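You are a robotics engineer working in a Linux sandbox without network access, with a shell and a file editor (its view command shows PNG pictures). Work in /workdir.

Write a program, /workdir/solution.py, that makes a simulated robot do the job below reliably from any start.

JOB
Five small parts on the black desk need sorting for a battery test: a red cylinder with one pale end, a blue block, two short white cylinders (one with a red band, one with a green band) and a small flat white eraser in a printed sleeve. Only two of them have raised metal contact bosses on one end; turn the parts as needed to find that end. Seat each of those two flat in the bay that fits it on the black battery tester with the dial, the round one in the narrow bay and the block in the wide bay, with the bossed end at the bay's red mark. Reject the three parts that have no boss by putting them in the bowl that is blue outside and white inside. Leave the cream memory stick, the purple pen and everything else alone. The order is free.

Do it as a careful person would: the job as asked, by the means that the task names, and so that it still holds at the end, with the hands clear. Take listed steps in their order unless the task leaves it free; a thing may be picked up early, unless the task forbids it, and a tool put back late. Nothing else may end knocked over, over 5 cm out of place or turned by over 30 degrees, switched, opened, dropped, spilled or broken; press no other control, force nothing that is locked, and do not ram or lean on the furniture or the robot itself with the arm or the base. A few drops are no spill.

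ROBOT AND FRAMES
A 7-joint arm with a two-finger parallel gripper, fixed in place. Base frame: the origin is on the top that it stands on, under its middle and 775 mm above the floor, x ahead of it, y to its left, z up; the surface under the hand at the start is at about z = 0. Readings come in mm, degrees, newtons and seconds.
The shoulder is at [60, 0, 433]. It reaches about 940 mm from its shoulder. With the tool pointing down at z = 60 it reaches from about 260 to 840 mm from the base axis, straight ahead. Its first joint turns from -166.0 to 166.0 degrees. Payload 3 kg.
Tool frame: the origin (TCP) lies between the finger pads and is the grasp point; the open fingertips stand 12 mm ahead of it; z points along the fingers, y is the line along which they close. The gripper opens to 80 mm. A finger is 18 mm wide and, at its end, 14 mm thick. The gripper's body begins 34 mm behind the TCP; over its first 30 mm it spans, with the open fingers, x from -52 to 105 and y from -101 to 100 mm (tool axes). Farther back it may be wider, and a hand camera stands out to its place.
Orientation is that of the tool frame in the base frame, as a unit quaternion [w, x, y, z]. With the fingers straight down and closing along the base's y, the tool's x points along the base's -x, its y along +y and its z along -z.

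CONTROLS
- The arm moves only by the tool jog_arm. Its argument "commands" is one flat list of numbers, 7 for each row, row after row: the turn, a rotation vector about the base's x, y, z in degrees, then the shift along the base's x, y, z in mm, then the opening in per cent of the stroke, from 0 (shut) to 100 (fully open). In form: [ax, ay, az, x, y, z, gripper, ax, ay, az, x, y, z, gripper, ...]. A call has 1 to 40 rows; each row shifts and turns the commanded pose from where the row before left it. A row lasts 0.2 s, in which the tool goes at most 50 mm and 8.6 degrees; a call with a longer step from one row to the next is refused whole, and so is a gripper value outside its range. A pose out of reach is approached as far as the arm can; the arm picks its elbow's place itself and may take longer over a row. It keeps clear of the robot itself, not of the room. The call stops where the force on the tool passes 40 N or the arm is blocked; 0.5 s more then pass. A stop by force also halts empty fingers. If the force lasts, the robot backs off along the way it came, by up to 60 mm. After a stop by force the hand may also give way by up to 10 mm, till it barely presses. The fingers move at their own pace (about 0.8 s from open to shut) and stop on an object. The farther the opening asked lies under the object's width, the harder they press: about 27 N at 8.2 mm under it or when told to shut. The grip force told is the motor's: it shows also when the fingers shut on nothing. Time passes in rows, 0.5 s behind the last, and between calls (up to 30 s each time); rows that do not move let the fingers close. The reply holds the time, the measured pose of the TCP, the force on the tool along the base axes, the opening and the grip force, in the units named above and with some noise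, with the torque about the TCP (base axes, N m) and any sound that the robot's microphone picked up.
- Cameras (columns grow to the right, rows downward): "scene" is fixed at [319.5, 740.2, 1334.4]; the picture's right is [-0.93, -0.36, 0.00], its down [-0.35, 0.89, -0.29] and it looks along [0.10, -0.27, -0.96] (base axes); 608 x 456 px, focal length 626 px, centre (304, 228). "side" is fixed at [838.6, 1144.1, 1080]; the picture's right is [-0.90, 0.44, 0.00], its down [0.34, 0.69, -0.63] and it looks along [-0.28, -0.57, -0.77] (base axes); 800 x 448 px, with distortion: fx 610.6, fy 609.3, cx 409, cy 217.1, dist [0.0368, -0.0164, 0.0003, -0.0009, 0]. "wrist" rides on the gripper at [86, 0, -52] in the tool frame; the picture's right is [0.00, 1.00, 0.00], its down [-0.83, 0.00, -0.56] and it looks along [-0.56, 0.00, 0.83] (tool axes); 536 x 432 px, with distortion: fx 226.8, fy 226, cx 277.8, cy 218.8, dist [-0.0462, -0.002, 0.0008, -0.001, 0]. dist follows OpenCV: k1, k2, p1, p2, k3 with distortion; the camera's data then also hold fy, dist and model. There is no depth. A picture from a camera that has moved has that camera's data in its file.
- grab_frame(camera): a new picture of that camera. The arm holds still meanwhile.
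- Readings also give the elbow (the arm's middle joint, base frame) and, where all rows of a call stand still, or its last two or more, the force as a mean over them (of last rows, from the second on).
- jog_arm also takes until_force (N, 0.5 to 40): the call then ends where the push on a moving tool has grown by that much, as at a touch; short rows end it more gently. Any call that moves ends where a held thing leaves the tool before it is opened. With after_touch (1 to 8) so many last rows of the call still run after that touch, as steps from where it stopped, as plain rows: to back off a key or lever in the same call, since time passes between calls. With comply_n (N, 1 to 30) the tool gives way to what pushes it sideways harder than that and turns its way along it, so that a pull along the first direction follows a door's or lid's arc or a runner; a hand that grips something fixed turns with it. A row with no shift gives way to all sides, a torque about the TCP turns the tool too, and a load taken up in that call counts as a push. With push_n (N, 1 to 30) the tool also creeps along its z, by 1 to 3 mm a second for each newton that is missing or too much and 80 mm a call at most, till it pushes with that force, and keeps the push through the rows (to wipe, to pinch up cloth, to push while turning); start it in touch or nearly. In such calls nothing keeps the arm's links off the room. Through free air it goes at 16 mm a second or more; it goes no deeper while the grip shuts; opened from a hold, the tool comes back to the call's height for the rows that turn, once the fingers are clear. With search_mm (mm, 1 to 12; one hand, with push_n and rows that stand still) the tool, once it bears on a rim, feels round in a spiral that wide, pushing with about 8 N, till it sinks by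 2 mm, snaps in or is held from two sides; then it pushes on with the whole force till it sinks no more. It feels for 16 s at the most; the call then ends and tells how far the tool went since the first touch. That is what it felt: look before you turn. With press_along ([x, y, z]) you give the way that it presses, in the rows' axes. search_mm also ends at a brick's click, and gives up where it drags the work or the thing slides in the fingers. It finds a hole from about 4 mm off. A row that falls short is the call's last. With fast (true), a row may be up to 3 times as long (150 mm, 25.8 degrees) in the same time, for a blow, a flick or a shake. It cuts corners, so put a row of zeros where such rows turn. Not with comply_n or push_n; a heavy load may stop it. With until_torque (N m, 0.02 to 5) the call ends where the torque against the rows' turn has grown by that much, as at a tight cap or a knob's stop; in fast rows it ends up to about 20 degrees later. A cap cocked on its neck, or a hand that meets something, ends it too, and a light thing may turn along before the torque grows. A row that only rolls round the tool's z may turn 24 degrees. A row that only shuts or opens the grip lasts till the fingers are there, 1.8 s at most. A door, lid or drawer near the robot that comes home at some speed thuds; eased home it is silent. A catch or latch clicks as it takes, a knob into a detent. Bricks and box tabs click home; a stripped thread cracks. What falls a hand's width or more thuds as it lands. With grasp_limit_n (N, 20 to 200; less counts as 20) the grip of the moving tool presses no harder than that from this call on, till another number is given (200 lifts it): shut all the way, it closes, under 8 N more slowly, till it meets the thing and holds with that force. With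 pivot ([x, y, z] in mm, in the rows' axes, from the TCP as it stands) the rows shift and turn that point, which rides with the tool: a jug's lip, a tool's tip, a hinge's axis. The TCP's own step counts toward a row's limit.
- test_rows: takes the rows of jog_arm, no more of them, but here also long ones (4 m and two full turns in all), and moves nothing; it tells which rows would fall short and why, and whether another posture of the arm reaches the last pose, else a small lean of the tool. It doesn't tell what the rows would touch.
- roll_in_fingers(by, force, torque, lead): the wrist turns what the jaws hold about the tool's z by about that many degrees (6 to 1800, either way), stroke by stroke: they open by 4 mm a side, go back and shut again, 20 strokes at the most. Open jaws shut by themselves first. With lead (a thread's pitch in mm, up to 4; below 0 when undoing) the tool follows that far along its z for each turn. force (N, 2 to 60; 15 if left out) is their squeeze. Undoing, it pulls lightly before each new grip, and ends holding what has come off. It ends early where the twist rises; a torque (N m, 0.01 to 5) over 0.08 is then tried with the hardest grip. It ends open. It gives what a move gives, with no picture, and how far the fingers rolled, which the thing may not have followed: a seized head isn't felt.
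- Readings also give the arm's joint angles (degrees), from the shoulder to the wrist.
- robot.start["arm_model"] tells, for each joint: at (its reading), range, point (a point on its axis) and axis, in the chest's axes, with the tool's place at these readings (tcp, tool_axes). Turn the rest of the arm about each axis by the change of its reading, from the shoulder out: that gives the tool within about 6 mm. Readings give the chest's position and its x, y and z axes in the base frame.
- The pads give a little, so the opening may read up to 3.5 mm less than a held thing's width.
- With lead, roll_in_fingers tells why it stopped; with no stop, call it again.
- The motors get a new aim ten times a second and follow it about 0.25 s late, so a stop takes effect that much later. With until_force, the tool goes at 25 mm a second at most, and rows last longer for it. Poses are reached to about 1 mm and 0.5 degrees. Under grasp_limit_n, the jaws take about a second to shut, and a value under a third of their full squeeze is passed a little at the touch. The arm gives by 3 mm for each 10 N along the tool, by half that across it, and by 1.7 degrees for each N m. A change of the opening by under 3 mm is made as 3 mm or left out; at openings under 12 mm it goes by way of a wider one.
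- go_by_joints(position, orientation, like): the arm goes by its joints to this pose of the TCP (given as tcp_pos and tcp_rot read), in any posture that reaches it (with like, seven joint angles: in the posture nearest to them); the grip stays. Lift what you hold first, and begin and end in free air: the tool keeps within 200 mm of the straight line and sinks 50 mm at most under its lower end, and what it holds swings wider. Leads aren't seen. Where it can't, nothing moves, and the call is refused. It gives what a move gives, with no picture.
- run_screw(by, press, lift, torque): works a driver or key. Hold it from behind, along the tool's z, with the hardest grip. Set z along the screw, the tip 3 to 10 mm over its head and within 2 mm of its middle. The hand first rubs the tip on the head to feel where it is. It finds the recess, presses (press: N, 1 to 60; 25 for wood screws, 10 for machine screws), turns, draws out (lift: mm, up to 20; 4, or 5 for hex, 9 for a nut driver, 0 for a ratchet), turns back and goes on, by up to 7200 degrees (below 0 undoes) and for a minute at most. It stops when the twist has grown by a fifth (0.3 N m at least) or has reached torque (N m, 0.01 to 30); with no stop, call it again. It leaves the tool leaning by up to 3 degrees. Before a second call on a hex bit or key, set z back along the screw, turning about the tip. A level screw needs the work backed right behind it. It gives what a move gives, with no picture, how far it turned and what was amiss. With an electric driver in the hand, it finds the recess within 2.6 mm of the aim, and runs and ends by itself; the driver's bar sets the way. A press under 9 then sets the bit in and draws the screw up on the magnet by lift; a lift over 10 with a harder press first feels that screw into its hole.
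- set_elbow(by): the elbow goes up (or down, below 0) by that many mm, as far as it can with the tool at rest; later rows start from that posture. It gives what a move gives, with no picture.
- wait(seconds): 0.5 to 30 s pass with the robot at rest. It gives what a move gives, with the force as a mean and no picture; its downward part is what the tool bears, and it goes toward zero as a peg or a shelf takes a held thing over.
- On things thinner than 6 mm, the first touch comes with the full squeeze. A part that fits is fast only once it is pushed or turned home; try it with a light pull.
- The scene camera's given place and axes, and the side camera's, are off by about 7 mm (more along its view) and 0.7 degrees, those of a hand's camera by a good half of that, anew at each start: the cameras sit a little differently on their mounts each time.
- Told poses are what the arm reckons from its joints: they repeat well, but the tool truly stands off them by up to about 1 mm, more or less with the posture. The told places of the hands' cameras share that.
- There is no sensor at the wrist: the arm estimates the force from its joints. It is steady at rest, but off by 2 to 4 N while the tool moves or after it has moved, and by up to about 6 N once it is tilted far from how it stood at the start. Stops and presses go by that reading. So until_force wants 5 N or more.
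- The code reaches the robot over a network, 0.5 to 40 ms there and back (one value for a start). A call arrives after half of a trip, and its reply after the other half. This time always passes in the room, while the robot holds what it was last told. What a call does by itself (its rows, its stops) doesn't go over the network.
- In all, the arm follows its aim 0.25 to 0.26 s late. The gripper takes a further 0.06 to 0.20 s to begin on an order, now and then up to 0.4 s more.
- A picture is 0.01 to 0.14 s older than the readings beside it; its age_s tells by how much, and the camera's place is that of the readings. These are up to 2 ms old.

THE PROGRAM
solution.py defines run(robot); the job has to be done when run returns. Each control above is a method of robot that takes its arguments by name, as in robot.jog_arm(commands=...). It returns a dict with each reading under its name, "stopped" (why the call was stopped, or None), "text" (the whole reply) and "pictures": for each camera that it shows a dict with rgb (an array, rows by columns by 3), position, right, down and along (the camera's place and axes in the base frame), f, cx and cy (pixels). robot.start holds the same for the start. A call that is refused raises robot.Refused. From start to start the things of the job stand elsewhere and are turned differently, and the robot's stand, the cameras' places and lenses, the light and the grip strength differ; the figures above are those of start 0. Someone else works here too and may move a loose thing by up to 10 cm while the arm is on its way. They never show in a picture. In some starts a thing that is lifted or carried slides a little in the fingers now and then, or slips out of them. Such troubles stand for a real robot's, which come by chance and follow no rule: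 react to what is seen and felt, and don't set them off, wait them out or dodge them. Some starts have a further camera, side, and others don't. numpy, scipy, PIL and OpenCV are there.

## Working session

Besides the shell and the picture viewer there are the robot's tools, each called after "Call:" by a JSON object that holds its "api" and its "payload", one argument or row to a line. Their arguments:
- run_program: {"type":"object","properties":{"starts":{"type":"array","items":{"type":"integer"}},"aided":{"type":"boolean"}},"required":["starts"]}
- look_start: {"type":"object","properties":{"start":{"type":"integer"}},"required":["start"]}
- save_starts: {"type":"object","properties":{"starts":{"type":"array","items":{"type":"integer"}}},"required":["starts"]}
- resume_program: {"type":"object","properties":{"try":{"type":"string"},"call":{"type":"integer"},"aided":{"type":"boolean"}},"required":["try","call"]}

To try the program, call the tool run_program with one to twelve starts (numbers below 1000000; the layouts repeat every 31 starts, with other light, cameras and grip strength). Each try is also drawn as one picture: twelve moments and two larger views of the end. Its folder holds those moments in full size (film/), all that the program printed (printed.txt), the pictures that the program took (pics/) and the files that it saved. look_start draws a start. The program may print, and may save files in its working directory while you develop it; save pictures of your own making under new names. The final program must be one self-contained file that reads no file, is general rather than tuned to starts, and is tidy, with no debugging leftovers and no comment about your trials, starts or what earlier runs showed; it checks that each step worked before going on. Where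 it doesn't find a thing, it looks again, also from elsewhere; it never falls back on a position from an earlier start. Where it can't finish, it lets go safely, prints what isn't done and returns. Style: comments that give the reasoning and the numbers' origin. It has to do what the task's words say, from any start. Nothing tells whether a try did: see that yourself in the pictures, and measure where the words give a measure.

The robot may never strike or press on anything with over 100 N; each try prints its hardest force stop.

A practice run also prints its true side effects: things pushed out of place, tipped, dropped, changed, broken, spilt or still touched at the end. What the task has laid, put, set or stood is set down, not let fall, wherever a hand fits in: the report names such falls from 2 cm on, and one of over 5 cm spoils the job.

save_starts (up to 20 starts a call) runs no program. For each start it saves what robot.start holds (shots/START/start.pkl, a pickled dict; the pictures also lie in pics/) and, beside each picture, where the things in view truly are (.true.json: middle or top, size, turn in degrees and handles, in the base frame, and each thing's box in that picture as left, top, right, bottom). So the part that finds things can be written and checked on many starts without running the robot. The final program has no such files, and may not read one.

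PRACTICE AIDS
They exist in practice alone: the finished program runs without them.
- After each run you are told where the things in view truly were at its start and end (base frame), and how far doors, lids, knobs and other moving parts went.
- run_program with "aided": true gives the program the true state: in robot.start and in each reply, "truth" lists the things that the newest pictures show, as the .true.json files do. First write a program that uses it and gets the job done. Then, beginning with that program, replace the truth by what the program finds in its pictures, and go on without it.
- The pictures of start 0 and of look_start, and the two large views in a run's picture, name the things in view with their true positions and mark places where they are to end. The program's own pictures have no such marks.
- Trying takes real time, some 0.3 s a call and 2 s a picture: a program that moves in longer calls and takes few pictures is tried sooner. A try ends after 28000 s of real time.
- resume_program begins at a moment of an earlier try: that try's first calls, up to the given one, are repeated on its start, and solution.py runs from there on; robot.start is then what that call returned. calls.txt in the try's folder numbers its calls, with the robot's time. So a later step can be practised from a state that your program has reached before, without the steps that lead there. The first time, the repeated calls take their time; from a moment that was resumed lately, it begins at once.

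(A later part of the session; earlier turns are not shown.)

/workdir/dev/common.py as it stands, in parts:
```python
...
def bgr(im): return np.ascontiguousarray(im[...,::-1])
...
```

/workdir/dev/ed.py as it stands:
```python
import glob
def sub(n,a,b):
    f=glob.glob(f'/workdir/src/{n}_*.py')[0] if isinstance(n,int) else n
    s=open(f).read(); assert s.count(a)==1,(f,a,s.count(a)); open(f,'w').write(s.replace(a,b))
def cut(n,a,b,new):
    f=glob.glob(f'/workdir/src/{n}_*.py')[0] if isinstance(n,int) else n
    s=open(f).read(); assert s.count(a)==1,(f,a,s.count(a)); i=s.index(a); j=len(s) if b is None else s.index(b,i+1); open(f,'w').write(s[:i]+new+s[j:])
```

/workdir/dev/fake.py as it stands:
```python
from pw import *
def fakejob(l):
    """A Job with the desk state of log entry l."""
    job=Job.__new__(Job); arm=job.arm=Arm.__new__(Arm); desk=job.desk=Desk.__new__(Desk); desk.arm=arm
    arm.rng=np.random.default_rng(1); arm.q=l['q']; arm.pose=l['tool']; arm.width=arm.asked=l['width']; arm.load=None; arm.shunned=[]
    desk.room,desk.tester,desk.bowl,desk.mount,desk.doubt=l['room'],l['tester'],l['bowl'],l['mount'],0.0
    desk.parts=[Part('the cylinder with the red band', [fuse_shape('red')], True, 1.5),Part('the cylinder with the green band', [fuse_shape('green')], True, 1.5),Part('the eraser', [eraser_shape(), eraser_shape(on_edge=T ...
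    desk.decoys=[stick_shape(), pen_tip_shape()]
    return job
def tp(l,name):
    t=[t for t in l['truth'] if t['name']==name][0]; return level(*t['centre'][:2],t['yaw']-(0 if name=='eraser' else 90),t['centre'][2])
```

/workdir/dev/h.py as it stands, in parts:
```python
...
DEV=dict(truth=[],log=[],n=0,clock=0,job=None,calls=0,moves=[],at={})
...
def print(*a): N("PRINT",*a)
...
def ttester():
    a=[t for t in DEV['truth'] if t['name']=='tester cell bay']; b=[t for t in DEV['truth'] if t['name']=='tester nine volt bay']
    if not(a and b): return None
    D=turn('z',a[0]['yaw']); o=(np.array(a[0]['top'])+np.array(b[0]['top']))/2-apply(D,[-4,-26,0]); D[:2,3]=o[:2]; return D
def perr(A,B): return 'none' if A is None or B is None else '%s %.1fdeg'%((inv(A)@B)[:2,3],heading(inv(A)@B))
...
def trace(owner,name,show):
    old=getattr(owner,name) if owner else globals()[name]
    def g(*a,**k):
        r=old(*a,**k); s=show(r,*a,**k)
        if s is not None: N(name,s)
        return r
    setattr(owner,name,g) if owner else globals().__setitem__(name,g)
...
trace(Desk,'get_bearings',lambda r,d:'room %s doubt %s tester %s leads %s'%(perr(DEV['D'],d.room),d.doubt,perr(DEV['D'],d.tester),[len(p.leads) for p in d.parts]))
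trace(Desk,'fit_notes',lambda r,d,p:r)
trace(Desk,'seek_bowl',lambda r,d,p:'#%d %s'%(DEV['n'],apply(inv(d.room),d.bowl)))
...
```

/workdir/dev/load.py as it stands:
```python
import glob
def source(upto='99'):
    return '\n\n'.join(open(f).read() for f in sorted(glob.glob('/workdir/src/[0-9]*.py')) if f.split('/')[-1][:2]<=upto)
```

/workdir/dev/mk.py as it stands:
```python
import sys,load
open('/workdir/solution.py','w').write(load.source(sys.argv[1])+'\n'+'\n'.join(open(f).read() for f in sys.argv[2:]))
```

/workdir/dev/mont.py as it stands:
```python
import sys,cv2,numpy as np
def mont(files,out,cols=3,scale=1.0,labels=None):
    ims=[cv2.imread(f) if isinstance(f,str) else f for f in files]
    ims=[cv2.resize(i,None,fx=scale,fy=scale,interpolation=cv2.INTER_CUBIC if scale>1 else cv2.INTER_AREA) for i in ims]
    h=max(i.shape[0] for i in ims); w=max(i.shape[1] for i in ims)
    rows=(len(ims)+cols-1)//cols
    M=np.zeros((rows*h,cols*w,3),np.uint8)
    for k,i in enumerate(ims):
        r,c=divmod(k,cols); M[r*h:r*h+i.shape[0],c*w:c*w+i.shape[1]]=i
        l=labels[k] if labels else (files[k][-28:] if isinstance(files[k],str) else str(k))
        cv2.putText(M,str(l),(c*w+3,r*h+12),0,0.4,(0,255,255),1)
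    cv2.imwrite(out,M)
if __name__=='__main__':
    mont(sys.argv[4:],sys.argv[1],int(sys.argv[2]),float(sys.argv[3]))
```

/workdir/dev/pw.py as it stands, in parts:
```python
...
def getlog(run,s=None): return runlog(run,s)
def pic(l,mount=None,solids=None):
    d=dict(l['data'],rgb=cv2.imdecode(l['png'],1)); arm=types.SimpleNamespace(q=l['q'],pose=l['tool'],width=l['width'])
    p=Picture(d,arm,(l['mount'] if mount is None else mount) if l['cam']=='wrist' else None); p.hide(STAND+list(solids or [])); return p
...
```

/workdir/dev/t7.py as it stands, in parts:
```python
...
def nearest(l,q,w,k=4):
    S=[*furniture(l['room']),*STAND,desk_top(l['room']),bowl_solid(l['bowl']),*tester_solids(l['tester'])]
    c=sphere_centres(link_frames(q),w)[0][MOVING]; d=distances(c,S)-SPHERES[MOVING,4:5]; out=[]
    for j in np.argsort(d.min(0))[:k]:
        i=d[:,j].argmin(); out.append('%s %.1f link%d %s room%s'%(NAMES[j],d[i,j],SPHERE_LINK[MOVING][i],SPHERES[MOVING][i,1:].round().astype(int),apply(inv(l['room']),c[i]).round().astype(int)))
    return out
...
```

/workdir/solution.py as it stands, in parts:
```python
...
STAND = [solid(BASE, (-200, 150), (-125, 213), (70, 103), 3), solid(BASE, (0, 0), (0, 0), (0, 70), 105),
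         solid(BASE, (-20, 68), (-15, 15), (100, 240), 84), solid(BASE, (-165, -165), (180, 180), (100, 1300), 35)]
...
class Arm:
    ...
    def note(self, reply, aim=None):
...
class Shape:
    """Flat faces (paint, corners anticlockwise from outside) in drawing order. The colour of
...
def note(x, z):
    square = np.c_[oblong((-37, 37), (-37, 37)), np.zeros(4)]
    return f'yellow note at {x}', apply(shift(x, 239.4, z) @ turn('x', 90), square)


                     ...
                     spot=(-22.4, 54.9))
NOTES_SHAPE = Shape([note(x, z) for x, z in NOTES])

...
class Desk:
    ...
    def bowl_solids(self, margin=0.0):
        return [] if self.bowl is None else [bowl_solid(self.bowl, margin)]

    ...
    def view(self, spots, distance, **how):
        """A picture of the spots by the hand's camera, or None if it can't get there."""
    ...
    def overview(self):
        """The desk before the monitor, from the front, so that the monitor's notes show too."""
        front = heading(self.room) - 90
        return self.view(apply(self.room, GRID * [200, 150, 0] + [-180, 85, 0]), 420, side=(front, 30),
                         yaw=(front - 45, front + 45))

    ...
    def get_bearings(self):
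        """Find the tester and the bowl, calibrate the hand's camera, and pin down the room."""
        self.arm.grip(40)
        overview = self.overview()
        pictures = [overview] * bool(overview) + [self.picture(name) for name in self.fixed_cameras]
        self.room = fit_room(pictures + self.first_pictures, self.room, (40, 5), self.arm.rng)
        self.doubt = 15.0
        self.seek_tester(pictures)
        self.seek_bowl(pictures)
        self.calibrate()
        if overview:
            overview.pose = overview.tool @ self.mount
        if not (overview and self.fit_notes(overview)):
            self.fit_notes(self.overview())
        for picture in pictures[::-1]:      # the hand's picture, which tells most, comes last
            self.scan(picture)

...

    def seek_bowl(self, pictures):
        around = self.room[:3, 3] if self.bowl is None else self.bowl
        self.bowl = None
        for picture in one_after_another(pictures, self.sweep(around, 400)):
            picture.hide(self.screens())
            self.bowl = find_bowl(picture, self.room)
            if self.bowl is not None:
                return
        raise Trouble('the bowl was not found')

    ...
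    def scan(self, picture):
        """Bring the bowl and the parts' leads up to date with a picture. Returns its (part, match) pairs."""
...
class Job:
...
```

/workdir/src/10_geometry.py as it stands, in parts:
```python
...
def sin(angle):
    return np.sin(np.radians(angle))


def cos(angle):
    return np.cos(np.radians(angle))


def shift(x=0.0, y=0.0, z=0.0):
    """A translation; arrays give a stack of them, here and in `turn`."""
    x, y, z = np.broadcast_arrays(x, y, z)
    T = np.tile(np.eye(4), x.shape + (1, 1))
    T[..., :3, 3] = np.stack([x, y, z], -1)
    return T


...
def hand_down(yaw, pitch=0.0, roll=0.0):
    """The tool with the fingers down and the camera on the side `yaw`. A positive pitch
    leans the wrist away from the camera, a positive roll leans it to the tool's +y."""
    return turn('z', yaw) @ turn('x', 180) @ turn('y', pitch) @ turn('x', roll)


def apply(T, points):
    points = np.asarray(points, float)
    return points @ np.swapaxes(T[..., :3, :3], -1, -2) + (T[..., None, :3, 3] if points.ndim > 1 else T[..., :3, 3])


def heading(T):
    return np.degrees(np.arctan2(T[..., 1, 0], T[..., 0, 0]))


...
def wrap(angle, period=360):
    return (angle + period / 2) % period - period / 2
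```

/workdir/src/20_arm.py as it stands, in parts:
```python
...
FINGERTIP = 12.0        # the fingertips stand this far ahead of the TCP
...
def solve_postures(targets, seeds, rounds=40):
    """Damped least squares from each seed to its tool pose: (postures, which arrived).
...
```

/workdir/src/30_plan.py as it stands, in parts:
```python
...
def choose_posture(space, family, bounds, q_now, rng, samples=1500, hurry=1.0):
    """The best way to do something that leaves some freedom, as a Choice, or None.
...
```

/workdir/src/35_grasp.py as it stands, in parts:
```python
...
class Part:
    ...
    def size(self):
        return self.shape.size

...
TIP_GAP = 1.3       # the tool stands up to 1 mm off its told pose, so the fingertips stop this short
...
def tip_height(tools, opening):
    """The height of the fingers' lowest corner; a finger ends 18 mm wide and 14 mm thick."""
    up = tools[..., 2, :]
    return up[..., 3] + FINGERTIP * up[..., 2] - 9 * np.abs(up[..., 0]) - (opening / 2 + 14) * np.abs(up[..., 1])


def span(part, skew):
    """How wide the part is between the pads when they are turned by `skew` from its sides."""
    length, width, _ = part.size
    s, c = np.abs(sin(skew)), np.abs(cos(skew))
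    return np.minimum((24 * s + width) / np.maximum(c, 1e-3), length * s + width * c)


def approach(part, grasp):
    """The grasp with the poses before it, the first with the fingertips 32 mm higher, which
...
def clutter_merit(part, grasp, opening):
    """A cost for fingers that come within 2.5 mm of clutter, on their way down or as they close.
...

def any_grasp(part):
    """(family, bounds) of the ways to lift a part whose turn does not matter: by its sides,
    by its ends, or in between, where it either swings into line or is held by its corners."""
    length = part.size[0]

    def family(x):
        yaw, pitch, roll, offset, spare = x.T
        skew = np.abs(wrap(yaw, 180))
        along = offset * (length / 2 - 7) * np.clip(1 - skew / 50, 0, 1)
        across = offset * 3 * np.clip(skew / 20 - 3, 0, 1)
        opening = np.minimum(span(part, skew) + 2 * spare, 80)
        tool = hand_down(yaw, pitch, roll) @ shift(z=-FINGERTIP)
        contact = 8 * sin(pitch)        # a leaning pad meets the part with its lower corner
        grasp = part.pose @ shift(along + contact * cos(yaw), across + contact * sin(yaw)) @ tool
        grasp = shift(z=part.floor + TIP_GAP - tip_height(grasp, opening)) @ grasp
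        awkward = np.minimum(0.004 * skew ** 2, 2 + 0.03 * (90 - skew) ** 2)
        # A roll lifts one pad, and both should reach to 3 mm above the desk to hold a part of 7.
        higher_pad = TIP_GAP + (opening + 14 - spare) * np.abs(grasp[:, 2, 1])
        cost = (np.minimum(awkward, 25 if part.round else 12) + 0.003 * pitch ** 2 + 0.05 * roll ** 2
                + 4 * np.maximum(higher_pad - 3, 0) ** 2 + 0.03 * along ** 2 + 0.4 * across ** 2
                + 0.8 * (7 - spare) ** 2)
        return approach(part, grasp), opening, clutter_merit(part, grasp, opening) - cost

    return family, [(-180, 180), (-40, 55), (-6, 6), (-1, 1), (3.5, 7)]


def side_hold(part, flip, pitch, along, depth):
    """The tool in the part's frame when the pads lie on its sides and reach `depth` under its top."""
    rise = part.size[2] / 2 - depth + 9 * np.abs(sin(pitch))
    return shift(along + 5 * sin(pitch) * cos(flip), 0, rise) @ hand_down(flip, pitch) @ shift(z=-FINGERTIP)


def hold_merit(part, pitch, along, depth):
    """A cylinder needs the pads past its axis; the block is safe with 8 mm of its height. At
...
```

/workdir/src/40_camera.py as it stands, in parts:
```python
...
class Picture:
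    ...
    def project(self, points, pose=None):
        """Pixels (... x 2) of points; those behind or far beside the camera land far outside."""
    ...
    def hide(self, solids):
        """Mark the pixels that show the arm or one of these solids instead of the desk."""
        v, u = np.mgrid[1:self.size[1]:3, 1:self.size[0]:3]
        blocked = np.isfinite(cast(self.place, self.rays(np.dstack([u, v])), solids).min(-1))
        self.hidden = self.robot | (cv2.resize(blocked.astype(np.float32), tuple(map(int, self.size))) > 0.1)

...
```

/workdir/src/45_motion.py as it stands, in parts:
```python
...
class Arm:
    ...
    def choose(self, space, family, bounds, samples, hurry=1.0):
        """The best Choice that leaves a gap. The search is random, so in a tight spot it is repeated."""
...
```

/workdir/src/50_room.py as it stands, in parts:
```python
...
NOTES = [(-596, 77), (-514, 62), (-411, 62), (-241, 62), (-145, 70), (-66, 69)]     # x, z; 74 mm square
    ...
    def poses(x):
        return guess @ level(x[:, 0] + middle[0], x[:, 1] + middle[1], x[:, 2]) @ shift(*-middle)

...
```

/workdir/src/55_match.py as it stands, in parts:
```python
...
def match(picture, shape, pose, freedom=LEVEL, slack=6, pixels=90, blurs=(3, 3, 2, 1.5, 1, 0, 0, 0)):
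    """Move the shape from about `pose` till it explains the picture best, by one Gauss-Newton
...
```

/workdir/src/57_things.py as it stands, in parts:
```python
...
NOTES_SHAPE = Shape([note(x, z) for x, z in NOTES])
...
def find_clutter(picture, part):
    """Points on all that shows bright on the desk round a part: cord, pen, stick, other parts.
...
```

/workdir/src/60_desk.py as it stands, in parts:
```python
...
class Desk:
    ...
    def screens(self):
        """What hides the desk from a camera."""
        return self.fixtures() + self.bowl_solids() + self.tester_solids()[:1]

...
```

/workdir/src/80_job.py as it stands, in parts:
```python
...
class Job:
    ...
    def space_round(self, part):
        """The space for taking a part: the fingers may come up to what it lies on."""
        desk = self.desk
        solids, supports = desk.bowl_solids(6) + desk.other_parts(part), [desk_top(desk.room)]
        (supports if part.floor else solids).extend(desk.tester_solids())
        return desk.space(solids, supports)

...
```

```bash
cd /workdir/dev; python3 mk.py 99 h.py; cat t5.py; ls ../runs/028_start105/pics | grep png | sed -n 17,50p | tr '\n' ' '
```

```text
from fake import *
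import sys
ims=[]
for a in sys.argv[1:]:
    run,s,n=a.split(':'); s,n=int(s),int(n)
    G=getlog(run,s); L={l['n']:l for l in G['log']}; l=L[n]
    job=fakejob(l); arm=job.arm; desk=job.desk
    part=desk.parts[2]; part.pose=tp(l,'eraser'); p=pic(l); p.hide(desk.screens()); part.clutter=find_clutter(p,part)
    colours,shown,places=top_view(p,part.pose,(-54,54),(-54,54),4-part.pose[2,3],.25)
    im=bgr(gam(colours,.8)).copy()
    px=lambda P:tuple(int(v) for v in (apply(inv(part.pose),P)[:2]+54)*4)
    for c in part.clutter: cv2.circle(im,px(c),1,(0,0,255) if c[2]>5 else (255,0,0),-1)
    for k in range(3):
        t=time.process_time(); c=arm.choose(job.space_round(part),*any_grasp(part),3000)
        print(s,len(part.clutter),c and (c.x,round(c.gap),round(c.score),clutter_merit(part,c.poses[-1:],np.array([c.opening]))),round(time.process_time()-t))
        if c:
            for side in (-1,1):
                P=apply(c.poses[-1],[(x,side*(c.opening/2+y),12) for x,y in ((-9,0),(9,0),(9,14),(-9,14))])
                cv2.polylines(im,[np.array([px(q) for q in P])],True,(0,255,0),1); cv2.circle(im,px(P[np.argmin(P[:2,2])]),4,(0,255,255),-1)
    ims.append(im[::-1])
cv2.imwrite('o.png',np.hstack(ims))
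060_wrist.png 067_wrist.png 071_wrist.png 086_wrist.png 097_wrist.png 111_wrist.png 117_wrist.png 124_wrist.png 141_wrist.png 146_wrist.png 156_wrist.png 164_wrist.png 166_wrist.png 168_wrist.png 172_wrist.png 182_wrist.png 190_wrist.png 193_wrist.png 197_wrist.png 209_wrist.png 219_wrist.png 225_wrist.png 234_wrist.png 240_wrist.png 253_wrist.png 256_wrist.png 266_wrist.png 272_wrist.png 280_wrist.png 285_wrist.png 294_wrist.png 299_wrist.png 312_wrist.png 
```

Call:
{"api": "run_program", "payload": {
  "starts": [105],
  "aided": true
}}

```text
start 105: the program ran to its end; ended at 307 s after 148 calls; force stops 0; side effects: none; picture: runs/034_start105/film.png
truly, at the start (base frame, mm): aa cell middle [314.0, 353.0, 7.0], turned 25.0 degrees; tester cell bay top [222.0, 231.0, 37.0], turned -135.0 degrees; nine volt battery middle [354.0, 252.0, 9.0], turned 65.0 degrees; tester nine volt bay top [171.0, 180.0, 37.0], turned -135.0 degrees; cartridge fuse middle [382.0, 325.0, 5.0], turned -135.0 degrees; cereal bowl middle [417.0, 446.0, 34.0], turned -135.0 degrees; cartridge fuse middle [230.0, 340.0, 5.0], turned -115.0 degrees; eraser middle [426.0, -6.0, 4.0], turned 4.0 degrees; computer power button middle [390.0, 6.0, 239.0], slid to -0.0 (shut 0.0, open 3.0); pen middle [441.0, 248.0, 5.0], turned -129.0 degrees; sticky note middle [484.0, 118.0, 70.0], turned -135.0 degrees; sticky note middle [552.0, 185.0, 62.0], turned -135.0 degrees; white charging cord middle [521.0, 247.0, 2.0]; sticky note middle [428.0, 62.0, 69.0], turned -135.0 degrees; battery tester middle [212.0, 184.0, 23.0], turned -135.0 degrees; battery tester button middle [215.0, 113.0, 38.0], slid to -0.0 (shut 0.0, open 3.0)
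truly, at the end (base frame, mm): aa cell middle [224.0, 230.0, 46.0], turned -135.0 degrees; tester cell bay top [222.0, 231.0, 37.0], turned -135.0 degrees; nine volt battery middle [171.0, 180.0, 48.0], turned -135.0 degrees; tester nine volt bay top [171.0, 180.0, 37.0], turned -135.0 degrees; cartridge fuse middle [410.0, 466.0, 13.0], turned 119.0 degrees; cereal bowl middle [417.0, 446.0, 34.0], turned -135.0 degrees; cartridge fuse middle [437.0, 435.0, 13.0], turned -36.0 degrees; eraser middle [425.0, 453.0, 12.0], turned 29.0 degrees; pen middle [441.0, 248.0, 5.0], turned -129.0 degrees; battery tester middle [212.0, 184.0, 23.0], turned -135.0 degrees; headphones middle [624.0, 497.0, 44.0], turned 177.0 degrees; middle desk drawer middle [463.0, 409.0, -89.0], slid to 0.0 (shut 0.0, open 312.0); white charging cord middle [521.0, 247.0, 2.0]; sticky note middle [552.0, 185.0, 62.0], turned -135.0 degrees; sticky note middle [484.0, 118.0, 70.0], turned -135.0 degrees; battery tester button middle [215.0, 113.0, 38.0], slid to -0.0 (shut 0.0, open 3.0)
truly, parts that move: computer power button slides from 0 (shut) to 3 (open) mm: -0 at the start, -0 to -0 on the way, -0 at the end; battery tester button slides from 0 (shut) to 3 (open) mm: -0 at the start, -0 to -0 on the way, -0 at the end; camera record button slides from 0 (shut) to 3 (open) mm: -0 at the start, -0 to -0 on the way, -0 at the end; battery tester needle turns from 0 (shut) to 76 (open) degrees: -0 at the start, -0 to -0 on the way, -0 at the end; middle desk drawer slides from 0 (shut) to 312 (open) mm: 0 at the start, 0 to 0 on the way, 0 at the end; piano a sharp one key slides from 0 (shut) to 9 (open) mm: -0 at the start, -0 to -0 on the way, -0 at the end; piano c sharp two key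 slides from 0 (shut) to 9 (open) mm: -0 at the start, -0 to -0 on the way, -0 at the end; piano d sharp two key slides from 0 (shut) to 9 (open) mm: -0 at the start, -0 to -0 on the way, -0 at the end
```

```bash
cd /workdir/dev; python3 mont.py o.png 4 0.6 ../runs/028_start105/pics/{067,071,097,111,124,146,156,219,240,266,285,299}_wrist.png; grep -A14 "=== the eraser" ../runs/034_start105/notes.txt | cut -c1-160; sed -n 56,110p ../runs/028_start105/calls.txt | awk '{printf "%s:%s:%s ", $1,$2,substr($4,1,4)}'
```

```text
[54|105s] ===== the eraser
[57|110s] scan #16 eraser:1.88@-18,287,3 eraser:1.80@-20,288,3
[57|110s] measure_on_desk True err [-0.2  0.5 -0.5] 0deg tilt 0 clutter 654
[57|110s] way_out [ 4.9 21.5]
[68|139s] drift #17 moved 0.1 unseen 0 err [-0.2  0.4 -0.5] 0deg tilt 0
[73|146s] pick x [170.8  53.3   2.9   0.9   6.5] gap 5 width 12.4
[73|146s] way_out [ 5.1 20.8]
[73|146s] way_out [-33.  40.]
[84|170s] go x [-151.2   -0.    -0.    -1.3    2.5    8.7] gap 21
[91|177s] new_in_bowl #19 1610
[91|177s] ===== the red cylinder
[93|179s] scan #20 cylinder:1.85@-191,-46,7
[93|179s] measure_on_desk True err [-0.3 -0.2  0. ] -0deg tilt 90 clutter 0
[97|200s] drift #21 moved 1.0 unseen 0 err [-0.3 -1.2  0. ] 0deg tilt 90
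[102|206s] pick x [-25.2  -1.3] gap 25 width 12.6
56:136.4:grab 57:162.9:go_b 58:164.3:go_b 59:166.4:go_b 60:168.7:go_b 61:170.4:go_b 62:172.8:go_b 63:174.0:go_b 64:175.2:go_b 65:176.4:go_b 66:178.0:go_b 67:179.0:go_b 68:179.9:jog_ 69:179.9:grab 70:180.1:test 71:181.6:jog_ 72:182.6:jog_ 73:183.7:jog_ 74:184.8:jog_ 75:190.8:go_b 76:191.7:go_b 77:193.1:go_b 78:193.1:grab 79:215.7:go_b 80:217.3:go_b 81:219.3:go_b 82:221.2:go_b 83:223.7:go_b 84:226.2:go_b 85:227.9:go_b 86:229.3:go_b 87:230.7:go_b 88:231.6:go_b 89:232.5:jog_ 90:232.5:grab 91:242.1:go_b 92:243.6:go_b 93:246.4:go_b 94:247.8:go_b 95:247.8:grab 96:265.2:jog_ 97:268.5:go_b 98:271.6:go_b 99:272.9:go_b 100:273.8:go_b 101:273.9:grab 102:274.0:test 103:275.4:jog_ 104:277.1:jog_ 105:278.2:jog_ 106:279.3:jog_ 107:284.9:go_b 108:286.6:go_b 109:287.7:go_b 110:289.1:go_b 
```

View /workdir/dev/o.png

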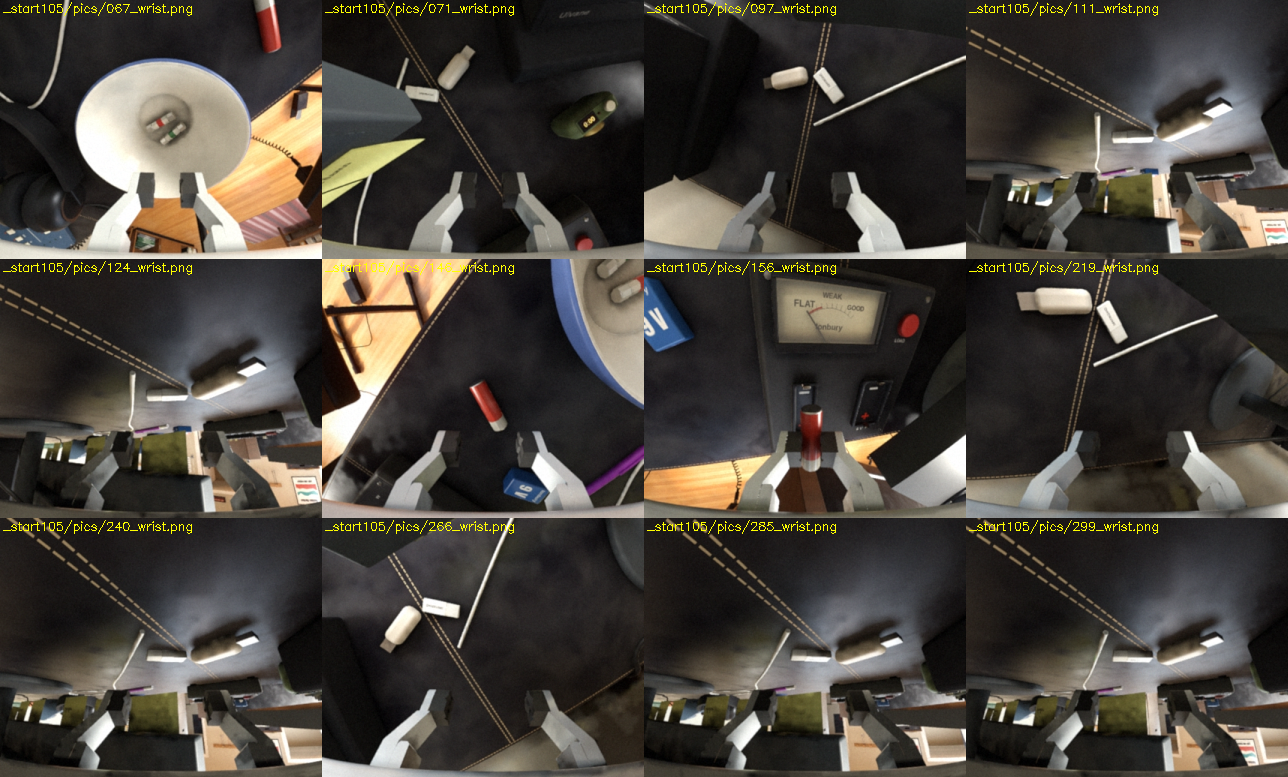

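```bash
cd /workdir/dev; cat t7.py | head -20; cat > t16.py <<'E'
from fake import *
def setup(a):
    run,s,n=a.split(':'); s,n=int(s),int(n)
    G=getlog(run,s); L={l['n']:l for l in G['log']}; l=L[n]
    job=fakejob(l); desk=job.desk
    part=desk.parts[2]; part.pose=tp(l,'eraser'); p=pic(l); p.hide(desk.screens()); part.clutter=find_clutter(p,part)
    return job,part,p,l
if __name__=='__main__':
  for a in sys.argv[1:]:
    job,part,p,l=setup(a); arm=job.arm
    print(a,apply(inv(job.desk.room),part.pose[:3,3]),heading(inv(job.desk.room)@part.pose),(inv(ttester(l['truth']) if ttester(l['truth']) is not None else l['tester'])@l['room'])[:2,3])
    fam,b=any_grasp(part)
    for y in range(-180,180,20):
        c=choose_posture(job.space_round(part),fam,[(y-10,y+10),(-50,70),(-10,10)]+b[3:],arm.q,arm.rng,1500)
        if c and c.gap>-5: print(y,c.x,'gap %.0f merit %.0f clutter %.0f score %.0f'%(c.gap,c.merit,clutter_merit(part,c.poses[-1:],np.array([c.opening]))[0],c.score))
E
grep -A2 "=== the eraser" ../runs/026_start28/notes.txt | head -3 | cut -c1-100; OMP_NUM_THREADS=1 python3 t16.py 034:105:16
```

```text
from fake import *
NAMES='wall monitor back button notes column foot cable1 cable2 speaker pad pcam odds printer phones iface piano plate sfoot sbase post desk bowl case dial nbay wbay'.split()
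def nearest(l,q,w,k=4):
    S=[*furniture(l['room']),*STAND,desk_top(l['room']),bowl_solid(l['bowl']),*tester_solids(l['tester'])]
    c=sphere_centres(link_frames(q),w)[0][MOVING]; d=distances(c,S)-SPHERES[MOVING,4:5]; out=[]
    for j in np.argsort(d.min(0))[:k]:
        i=d[:,j].argmin(); out.append('%s %.1f link%d %s room%s'%(NAMES[j],d[i,j],SPHERE_LINK[MOVING][i],SPHERES[MOVING][i,1:].round().astype(int),apply(inv(l['room']),c[i]).round().astype(int)))
    return out
if __name__=='__main__':
  for s,calls in ((20,(91,92)),(18,(68,77))):
    G=getlog('023',s); l=G['log'][-1]
    for m in G['moves']:
        if m.get('call') in calls:
            print(s,m['call'],m['k'],m['q0'],m['q'],m['like'] and np.array(m['like']),'dt %.1f'%m['dt']); print('   ',*nearest(l,m['q'],m['w'],3),sep='\n    ')
            if m['like']:
                way=between(m['q0'],np.array(m['like'])); sp=Space(furniture(l['room']),m['w']); print('   planned gaps',sp.clearance(way).round(),'off line',travel(way,m['q']).min(),travel(way,m['q']).argmin())
[59|115s] ===== the eraser
[63|122s] scan #16 eraser:1.91@-16,280,3
[63|122s] measure_on_desk True err [ 0.  -0.8 -0.5] -0deg tilt 0 clutter 402
034:105:16 [-18.5  288.07   4.  ] 139.314507387633 [ 0.19 -2.33]
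-180 [-188.53   53.71    2.58    0.71    5.77] gap 5 merit -12 clutter -0 score -26
-160 [-169.73   57.99   -9.92    1.      5.67] gap -5 merit -31 clutter -0 score -153
-120 [-113.45  -23.07   -3.     -0.84    4.74] gap 3 merit -35 clutter -12 score -58
-100 [-93.91 -33.12  -4.     0.92   5.28] gap 3 merit -45 clutter -22 score -62
-80 [-89.97 -33.07  -4.38   0.89   4.43] gap 7 merit -68 clutter -40 score -74
-60 [-70.   -33.27  -2.74  -0.75   5.28] gap 6 merit -109 clutter -89 score -120
-40 [-49.   -34.28   5.03   0.24   6.22] gap 4 merit -140 clutter -102 score -156
-20 [-22.01 -35.11   4.15   1.     5.17] gap -1 merit -52 clutter -39 score -127
0 [ -9.97 -35.04   8.53   1.     6.82] gap 1 merit -45 clutter -0 score -97
80 [89.73 47.64  7.12  0.61  6.43] gap -3 merit -97 clutter -46 score -198
100 [91.09 48.31  5.98  0.79  6.74] gap -4 merit -85 clutter -50 score -199
160 [169.98  53.34   3.29   0.62   6.03] gap 5 merit -11 clutter -0 score -29
```

```bash
cd /workdir/dev; cat > t17.py <<'E'
from t16 import *
from t7 import nearest
for a in sys.argv[1:]:
    job,part,p,l=setup(a); arm=job.arm
    print(a,apply(inv(job.desk.room),part.pose[:3,3]),heading(inv(job.desk.room)@part.pose))
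    fam,b=any_grasp(part)
    c=arm.choose(job.space_round(part),fam,b,3000)
    print(c.x,c.gap,c.merit,c.opening,'room yaw',heading(inv(l['room'])@c.poses[-1]),c.posture)
    q=c.posture
    for P in c.poses[[0,2]]:
        q=solve_postures(P,[q])[0][0]; print(*nearest(l,q,c.opening,4),sep='\n   ')
E
OMP_NUM_THREADS=1 python3 t17.py 034:105:16 026:28:16; for r in ../runs/02[3-7]*/notes.txt; do grep -h "get_bearings" $r | sed 's/.*room//; s/doubt.*//' ; done | tr '\n' ' '
```

```text
034:105:16 [-18.5  288.07   4.  ] 139.314507387633
[172.88  48.41  -2.94   0.82   5.71] 4.311981201171875 -10.95194582401967 27.52117907017859 room yaw -47.80071090181948 [-51.58  69.33  48.84 106.96 -42.43  83.82  30.91]
wall 4.3 link5 [88 42  0 50] room[-164  471  214]
   monitor 13.4 link7 [  8  90 -44  11] room[-134  288   87]
   back 23.8 link7 [  0  76 -75  28] room[-142  320  101]
   speaker 33.1 link4 [   0    0 -255   58] room[108 431 418]
monitor 2.5 link7 [  0  76 -75  28] room[-119  291   69]
   desk 3.5 link7 [-4  9  7  5] room[ -7 308   9]
   back 4.7 link4 [ 0 85  0 52] room[-87 343 245]
   speaker 5.3 link4 [   0    0 -255   58] room[121 424 394]
026:28:16 [-17.15 281.61   4.  ] 30.778311881855508
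[ 13.47 -34.14  -5.81  -0.61   6.98] 3.2836227416992188 -29.720781527440426 33.08224486194804 room yaw 44.24432662331034 [ -27.14   36.07   14.54  140.28   51.31   29.71 -155.82]
speaker 2.6 link7 [  0  92 -95  13] room[ 91 281 137]
   monitor 19.5 link7 [-40   5 -60  17] room[ -8 301 123]
   button 29.3 link5 [ 0  0 15 50] room[ 53 319 267]
   desk 33.7 link7 [ 91  -6 -65  19] room[ 63 386  53]
monitor 1.7 link7 [-40   5 -60  17] room[-21 283  91]
   desk 1.7 link7 [ 91  -6 -65  19] room[ 50 368  21]
   button 3.3 link5 [ 0  0 15 50] room[ 35 302 236]
   speaker 8.6 link7 [  0  92 -95  13] room[ 78 263 105]
 [-2.1  0.5] -0.2deg   [-0.  -1.5] 0.1deg   [ 0.5 -4.1] -0.5deg   [ 0.7 -1. ] -0.0deg   [-0.  -2.5] -0.6deg   [-1.3 -5.4] -0.4deg   [-2.  -4.6] -0.4deg   [-1.6 -5.5] -0.6deg   [ 0.5 -1.7] -0.2deg   [-1.4 -0.6] -0.1deg   [-0.  -0.1] -0.2deg   [-0.6  0.8] 0.2deg   [-2.6 -7.9] -1.6deg   [-1.1 -0.9] -0.5deg   [ 0.9 -0.4] 0.3deg   [-0.5 -2.8] -0.4deg   [ 0.9 -1.2] -0.0deg   [ 2.1 -1.7] -0.8deg   [ 1.2 -0.7] 0.1deg   [1.8 0.1] 0.1deg   [-0.  -0.2] 0.3deg   [-1.1 -2.3] -0.3deg   [ 0.5 -0.7] 0.3deg  
```

```bash
cd /workdir/dev; python3 - <<'E'
from ed import *
cut(35,"def any_grasp(part):","def side_hold(",'''def any_grasp(part):
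    """(family, bounds) of the ways to lift a part whose turn does not matter: by its sides,
    by its ends, or in between, where it either swings into line or is held by its corners.
    Where the hand has no room over the part, it stands aside by `rake` with the fingers wider
    open, and one of them sweeps the part to the middle as they close."""
    length = part.size[0]

    def family(x):
        yaw, pitch, roll, offset, spare, rake = x.T
        skew = np.abs(wrap(yaw, 180))
        along = offset * (length / 2 - 7) * np.clip(1 - skew / 50, 0, 1)
        across = offset * 3 * np.clip(skew / 20 - 3, 0, 1)
        opening = np.minimum(span(part, skew) + 2 * spare, 80)
        rake = rake * np.abs(rake) * (80 - opening) / 2
        opening = opening + 2 * np.abs(rake)
        tool = hand_down(yaw, pitch, roll) @ shift(0, rake, -FINGERTIP)
        contact = 8 * sin(pitch)        # a leaning pad meets the part with its lower corner
        grasp = part.pose @ shift(along + contact * cos(yaw), across + contact * sin(yaw)) @ tool
        grasp = shift(z=part.floor + TIP_GAP - tip_height(grasp, opening)) @ grasp
        awkward = np.minimum(0.004 * skew ** 2, 2 + 0.03 * (90 - skew) ** 2)
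        # A roll lifts one pad, and both should reach to 3 mm above the desk to hold a part of 7.
        higher_pad = TIP_GAP + (opening + 14 - spare) * np.abs(grasp[:, 2, 1])
        # A part that is pushed beside its middle, or at a corner, turns away from the finger.
        sweeping = np.abs(rake) * (0.4 + 0.02 * along ** 2 + 0.1 * across ** 2 + 0.2 * awkward + part.round)
        cost = (np.minimum(awkward, 25 if part.round else 12) + 0.003 * pitch ** 2 + 0.05 * roll ** 2
                + 4 * np.maximum(higher_pad - 3, 0) ** 2 + 0.03 * along ** 2 + 0.4 * across ** 2
                + 0.8 * (7 - spare) ** 2 + sweeping)
        return approach(part, grasp), opening, clutter_merit(part, grasp, opening) - cost

    return family, [(-180, 180), (-40, 55), (-6, 6), (-1, 1), (3.5, 7), (-1, 1)]


''')
E
cat > t18.py <<'E'
from t16 import *
for a in sys.argv[1:]:
    job,part,p,l=setup(a); arm=job.arm; R=job.desk.room
    fam,b=any_grasp(part)
    for d in ((0,0),(0,3),(0,-3),(3,0),(-3,0),(0,5)):
        job.desk.room=R@shift(*d); t=time.process_time()
        c=arm.choose(job.space_round(part),fam,b,3000)
        print(a,d,c and '%s gap %.0f merit %.0f clutter %.0f open %.0f'%(c.x,c.gap,c.merit,clutter_merit(part,c.poses[-1:],np.array([c.opening]))[0],c.opening),'%.0fs'%(time.process_time()-t),flush=True)
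E
export OMP_NUM_THREADS=1; python3 t18.py 034:105:16 > r0.txt & python3 t18.py 026:28:16 > r1.txt; wait; cat r0.txt r1.txt
```

```text
034:105:16 (0, 0) [172.13  47.58   2.22   0.28   6.19  -0.99] gap 8 merit -25 clutter -0 open 79 10s
034:105:16 (0, 3) [179.05  54.23  -3.44   1.     5.37  -0.21] gap 3 merit -19 clutter -0 open 27 9s
034:105:16 (0, -3) [172.97  52.29   1.74   0.9    6.29   0.1 ] gap 5 merit -12 clutter -0 open 29 7s
034:105:16 (3, 0) [175.75  44.91  -1.78   0.31   5.36  -1.  ] gap 9 merit -26 clutter -0 open 80 7s
034:105:16 (-3, 0) [179.15  48.69  -2.01   0.11   6.55  -0.99] gap 8 merit -19 clutter -0 open 79 7s
034:105:16 (0, 5) [172.35  53.47   0.36   0.88   6.11  -0.13] gap 3 merit -12 clutter -0 open 29 7s
026:28:16 (0, 0) [ 14.77 -34.14  -5.16  -0.52   5.98  -0.03] gap 3 merit -25 clutter -12 open 32 9s
026:28:16 (0, 3) [ 16.74 -34.04  -3.23  -0.1    3.56  -0.51] gap 3 merit -51 clutter -30 open 42 8s
026:28:16 (0, -3) [ -3.78 -21.13  -2.68   0.58   4.68  -0.48] gap 9 merit -27 clutter -12 open 37 8s
026:28:16 (3, 0) [ -2.68 -22.53  -3.09   0.55   6.39  -0.51] gap 6 merit -25 clutter -12 open 41 6s
026:28:16 (-3, 0) [ 17.45 -33.86  -5.92  -0.46   5.9    0.  ] gap 5 merit -33 clutter -12 open 33 7s
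026:28:16 (0, 5) [ 16.79 -34.18  -3.64  -0.06   6.62  -0.54] gap 3 merit -53 clutter -37 open 48 7s
```

```bash
cd /workdir/dev; cat > t19.py <<'E'
from t16 import *
from t7 import nearest
for a in sys.argv[1:]:
    job,part,p,l=setup(a); arm=job.arm
    fam,b=any_grasp(part)
    for y in (-180,-150,-120,-90,-30,0,30,60,90,120,150):
      for rk in ((-1,-.6),(-.6,.6),(.6,1)):
        c=choose_posture(job.space_round(part),fam,[(y-15,y+15),(-55,70)]+b[2:5]+[rk],arm.q,arm.rng,1500)
        if c and c.gap>2 and c.score>-70: print(a[4:7],c.x.round(1),'gap %.0f merit %.0f clutter %.0f score %.0f'%(c.gap,c.merit,clutter_merit(part,c.poses[-1:],np.array([c.opening]))[0],c.score),[' '.join(s.split()[:3]) for s in nearest(l,solve_postures(c.poses[2],[c.posture])[0][0],c.opening,3)],flush=True)
E
export OMP_NUM_THREADS=1; python3 t19.py 034:105:16 > r0.txt & python3 t19.py 026:28:16 > r1.txt; wait; cat r0.txt r1.txt; python3 t5.py 034:105:16 026:28:16 >/dev/null
```

```text
105 [-186.    43.2   -1.9    0.4    6.4   -1. ] gap 11 merit -28 clutter -0 score -25 ['desk 3.5 link7', 'monitor 7.7 link7', 'speaker 11.4 link4']
105 [-185.7   53.4    0.7    0.9    5.2   -0.2] gap 5 merit -16 clutter -0 score -30 ['desk 2.5 link7', 'notes 3.9 link7', 'monitor 4.4 link7']
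105 [-109.5  -23.8   -2.1   -1.     3.9   -0.2] gap 3 merit -37 clutter -12 score -60 ['monitor 1.5 link7', 'desk 3.1 link7', 'speaker 8.8 link4']
105 [-99.8 -33.3  -2.4   0.1   6.5  -0.9] gap 6 merit -47 clutter -18 score -59 ['desk 3.1 link7', 'button 5.5 link5', 'monitor 7.0 link5']
28: [-77.3  53.7  -0.1   0.7   5.8  -0.9] gap 4 merit -43 clutter -0 score -60 ['desk 2.0 link7', 'notes 2.3 link7', 'monitor 3.3 link7']
28: [  5.2 -20.3   1.7   0.5   6.4  -0.9] gap 9 merit -55 clutter -33 score -59 ['desk 2.9 link7', 'monitor 4.6 link7', 'wall 16.6 link4']
28: [ -3.7 -20.7  -4.3   0.6   4.7  -0.5] gap 6 merit -38 clutter -12 score -50 ['desk 3.1 link7', 'monitor 3.2 link7', 'pad 9.9 link7']
```

View /workdir/dev/o.png

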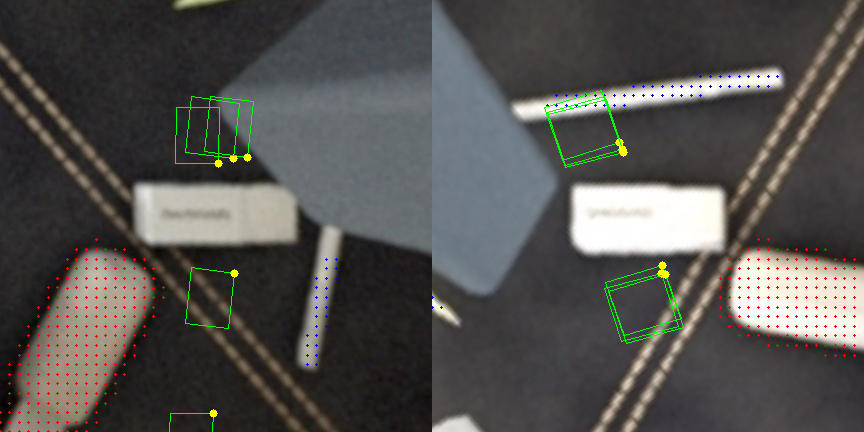

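```bash
cd /workdir/dev; cat > t20.py <<'E'
from pw import *
ims=[]
for run,s in (('027',66),('027',69),('027',71),('023',20),('026',28),('026',12)):
    G=getlog(run,s); D=ttester(G['start']['truth']); M=G['log'][-1]['mount']
    l=G['log'][0]; p=pic(l,M)
    m=match(p,NOTES_SHAPE,D,slack=20,pixels=200,blurs=(4,4,3,3,2,2,1,1,0,0)); E=inv(D)@m.pose; E2=inv(D)@G['log'][-1]['room']
    print(s,E[:2,3],round(heading(E),2),'was',E2[:2,3],round(heading(E2),2),apply(inv(D),p.place).round(),round(m.quality,2),round(m.seen,2))
    v,u=np.mgrid[130:0:-.6,-660:0:.6]; px=p.project(apply(D,np.dstack([u,np.full(u.shape,239.4),v]))).astype(np.float32)
    im=p.rgb.copy(); im[p.hidden]*=.6
    im=bgr(cv2.remap(im,px,None,cv2.INTER_CUBIC).clip(0,255).astype(np.uint8))
    for x,z in NOTES: cv2.rectangle(im,(int((x-37+660)/.6),int((130-z-37)/.6)),(int((x+37+660)/.6),int((130-z+37)/.6)),(0,0,255),1)
    ims.append(im)
cv2.imwrite('o.png',np.vstack(ims[:5]))
E
python3 t20.py
```

```text
66 [-1.4  -1.15] -0.57 was [-1.14 -0.94] -0.53 [-126.  -35.  381.] 0.96 0.89
69 [-0.54 -2.81] -0.38 was [-0.54 -2.79] -0.38 [-110.  -68.  381.] 0.97 0.98
71 [ 1.09 -1.05] 0.01 was [ 0.93 -1.17] -0.01 [ -39. -105.  415.] 0.97 0.89
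20 [-1.01 -3.1 ] -0.76 was [-0.04 -2.54] -0.62 [-255.  -31.  402.] 0.96 0.57
28 [-0.18  0.57] 0.29 was [-0.61  0.75] 0.22 [-137. -162.  372.] 0.97 0.58
12 [ 0.67 -1.62] -0.19 was [ 0.52 -1.7 ] -0.21 [-162.  -26.  413.] 0.96 1.0
```

View /workdir/dev/o.png

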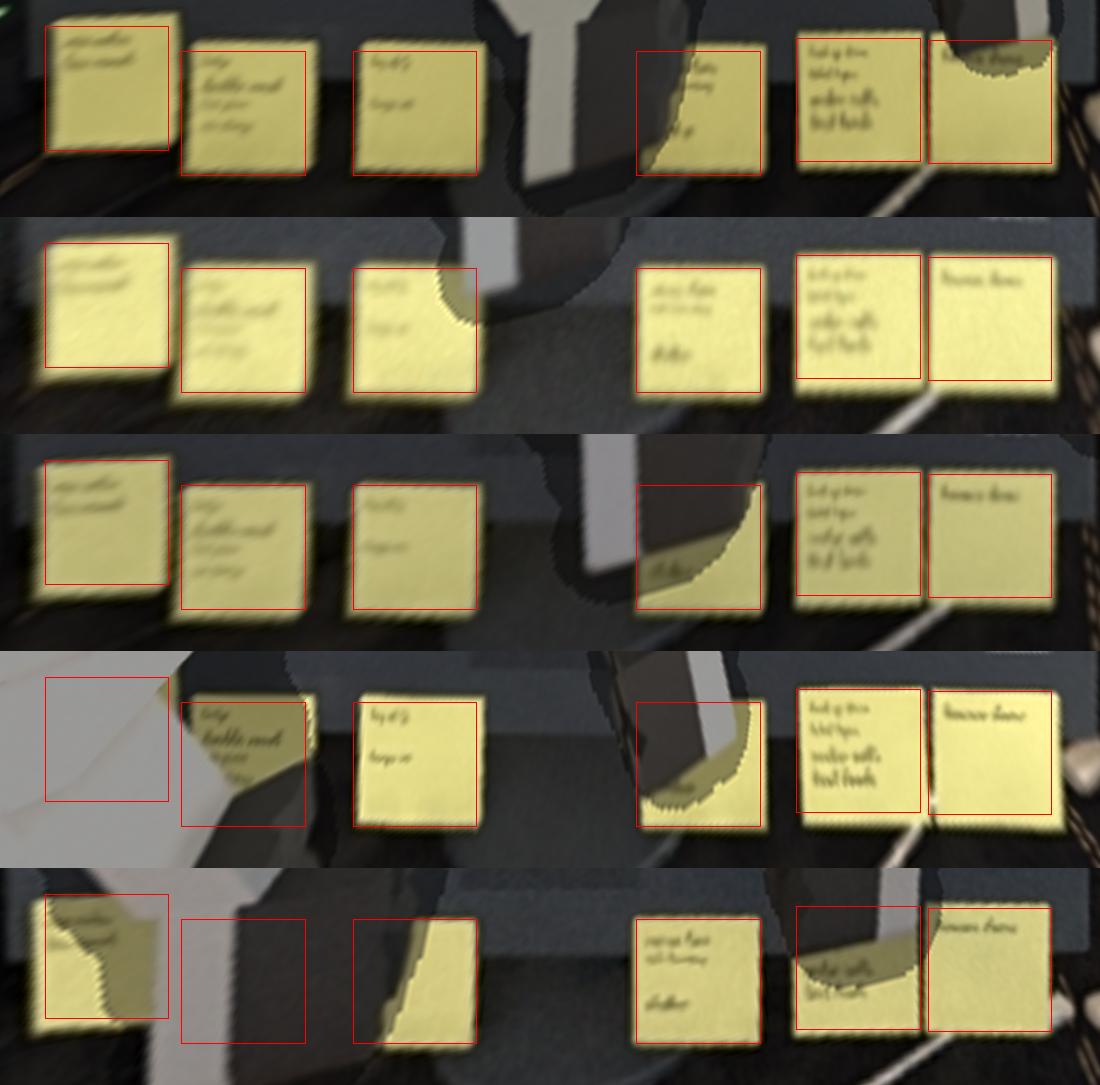

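```bash
cd /workdir/dev; python3 - <<'E'
from ed import *
sub(57,"NOTES_SHAPE = Shape([note(x, z) for x, z in NOTES])","NOTES_SHAPE = Shape([note(x, z) for x, z in NOTES[2:]])      # those near the monitor's end, where room is tight")
cut(60,"        if overview:\n            overview.pose","    def seek_bowl(",'''        self.fit_notes()
        if overview:
            overview.pose = overview.tool @ self.mount
        for picture in pictures[::-1]:      # the hand's picture, which tells most, comes last
            self.scan(picture)

    def fit_notes(self):
        """A close look at the notes on the monitor gives the room's pose to about 2 mm."""
        for aside in (0, -25, 25):
            spots = apply(self.room @ shift(y=-self.doubt), NOTES_SHAPE.corners)
            picture = self.view(spots, 280, side=(heading(self.room) - 90 + aside, 45))
            if picture is None:
                continue
            picture.hide(STAND + self.bowl_solids())
            found = match(picture, NOTES_SHAPE, self.room, slack=20, pixels=200, blurs=(6, 4, 4, 3, 3, 2, 1, 1, 0, 0))
            if found and found.seen > 0.7 and found.quality > 0.6 and found.overlap > 0.6:
                self.room, self.doubt = found.pose, 0.0
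                return

''')
sub(60,'''"""The desk before the monitor, from the front, so that the monitor's notes show too."""''','''"""The desk before the monitor, from the front, so that the monitor shows too."""''')
sub('h.py',"trace(Desk,'fit_notes',lambda r,d,p:r)","trace(Desk,'fit_notes',lambda r,d:'#%d doubt %s end %s'%(DEV['n'],d.doubt,perr(DEV['D']@shift(0,250),d.room@shift(0,250))))")
E
python3 mk.py 99 h.py; cat >> ../solution.py <<'E'
Job.sort=lambda s:None
Desk.overview_=Desk.overview
E
cat > x2.py <<'E'
Job.sort=lambda s:None
E
```

```text
(no output)
```

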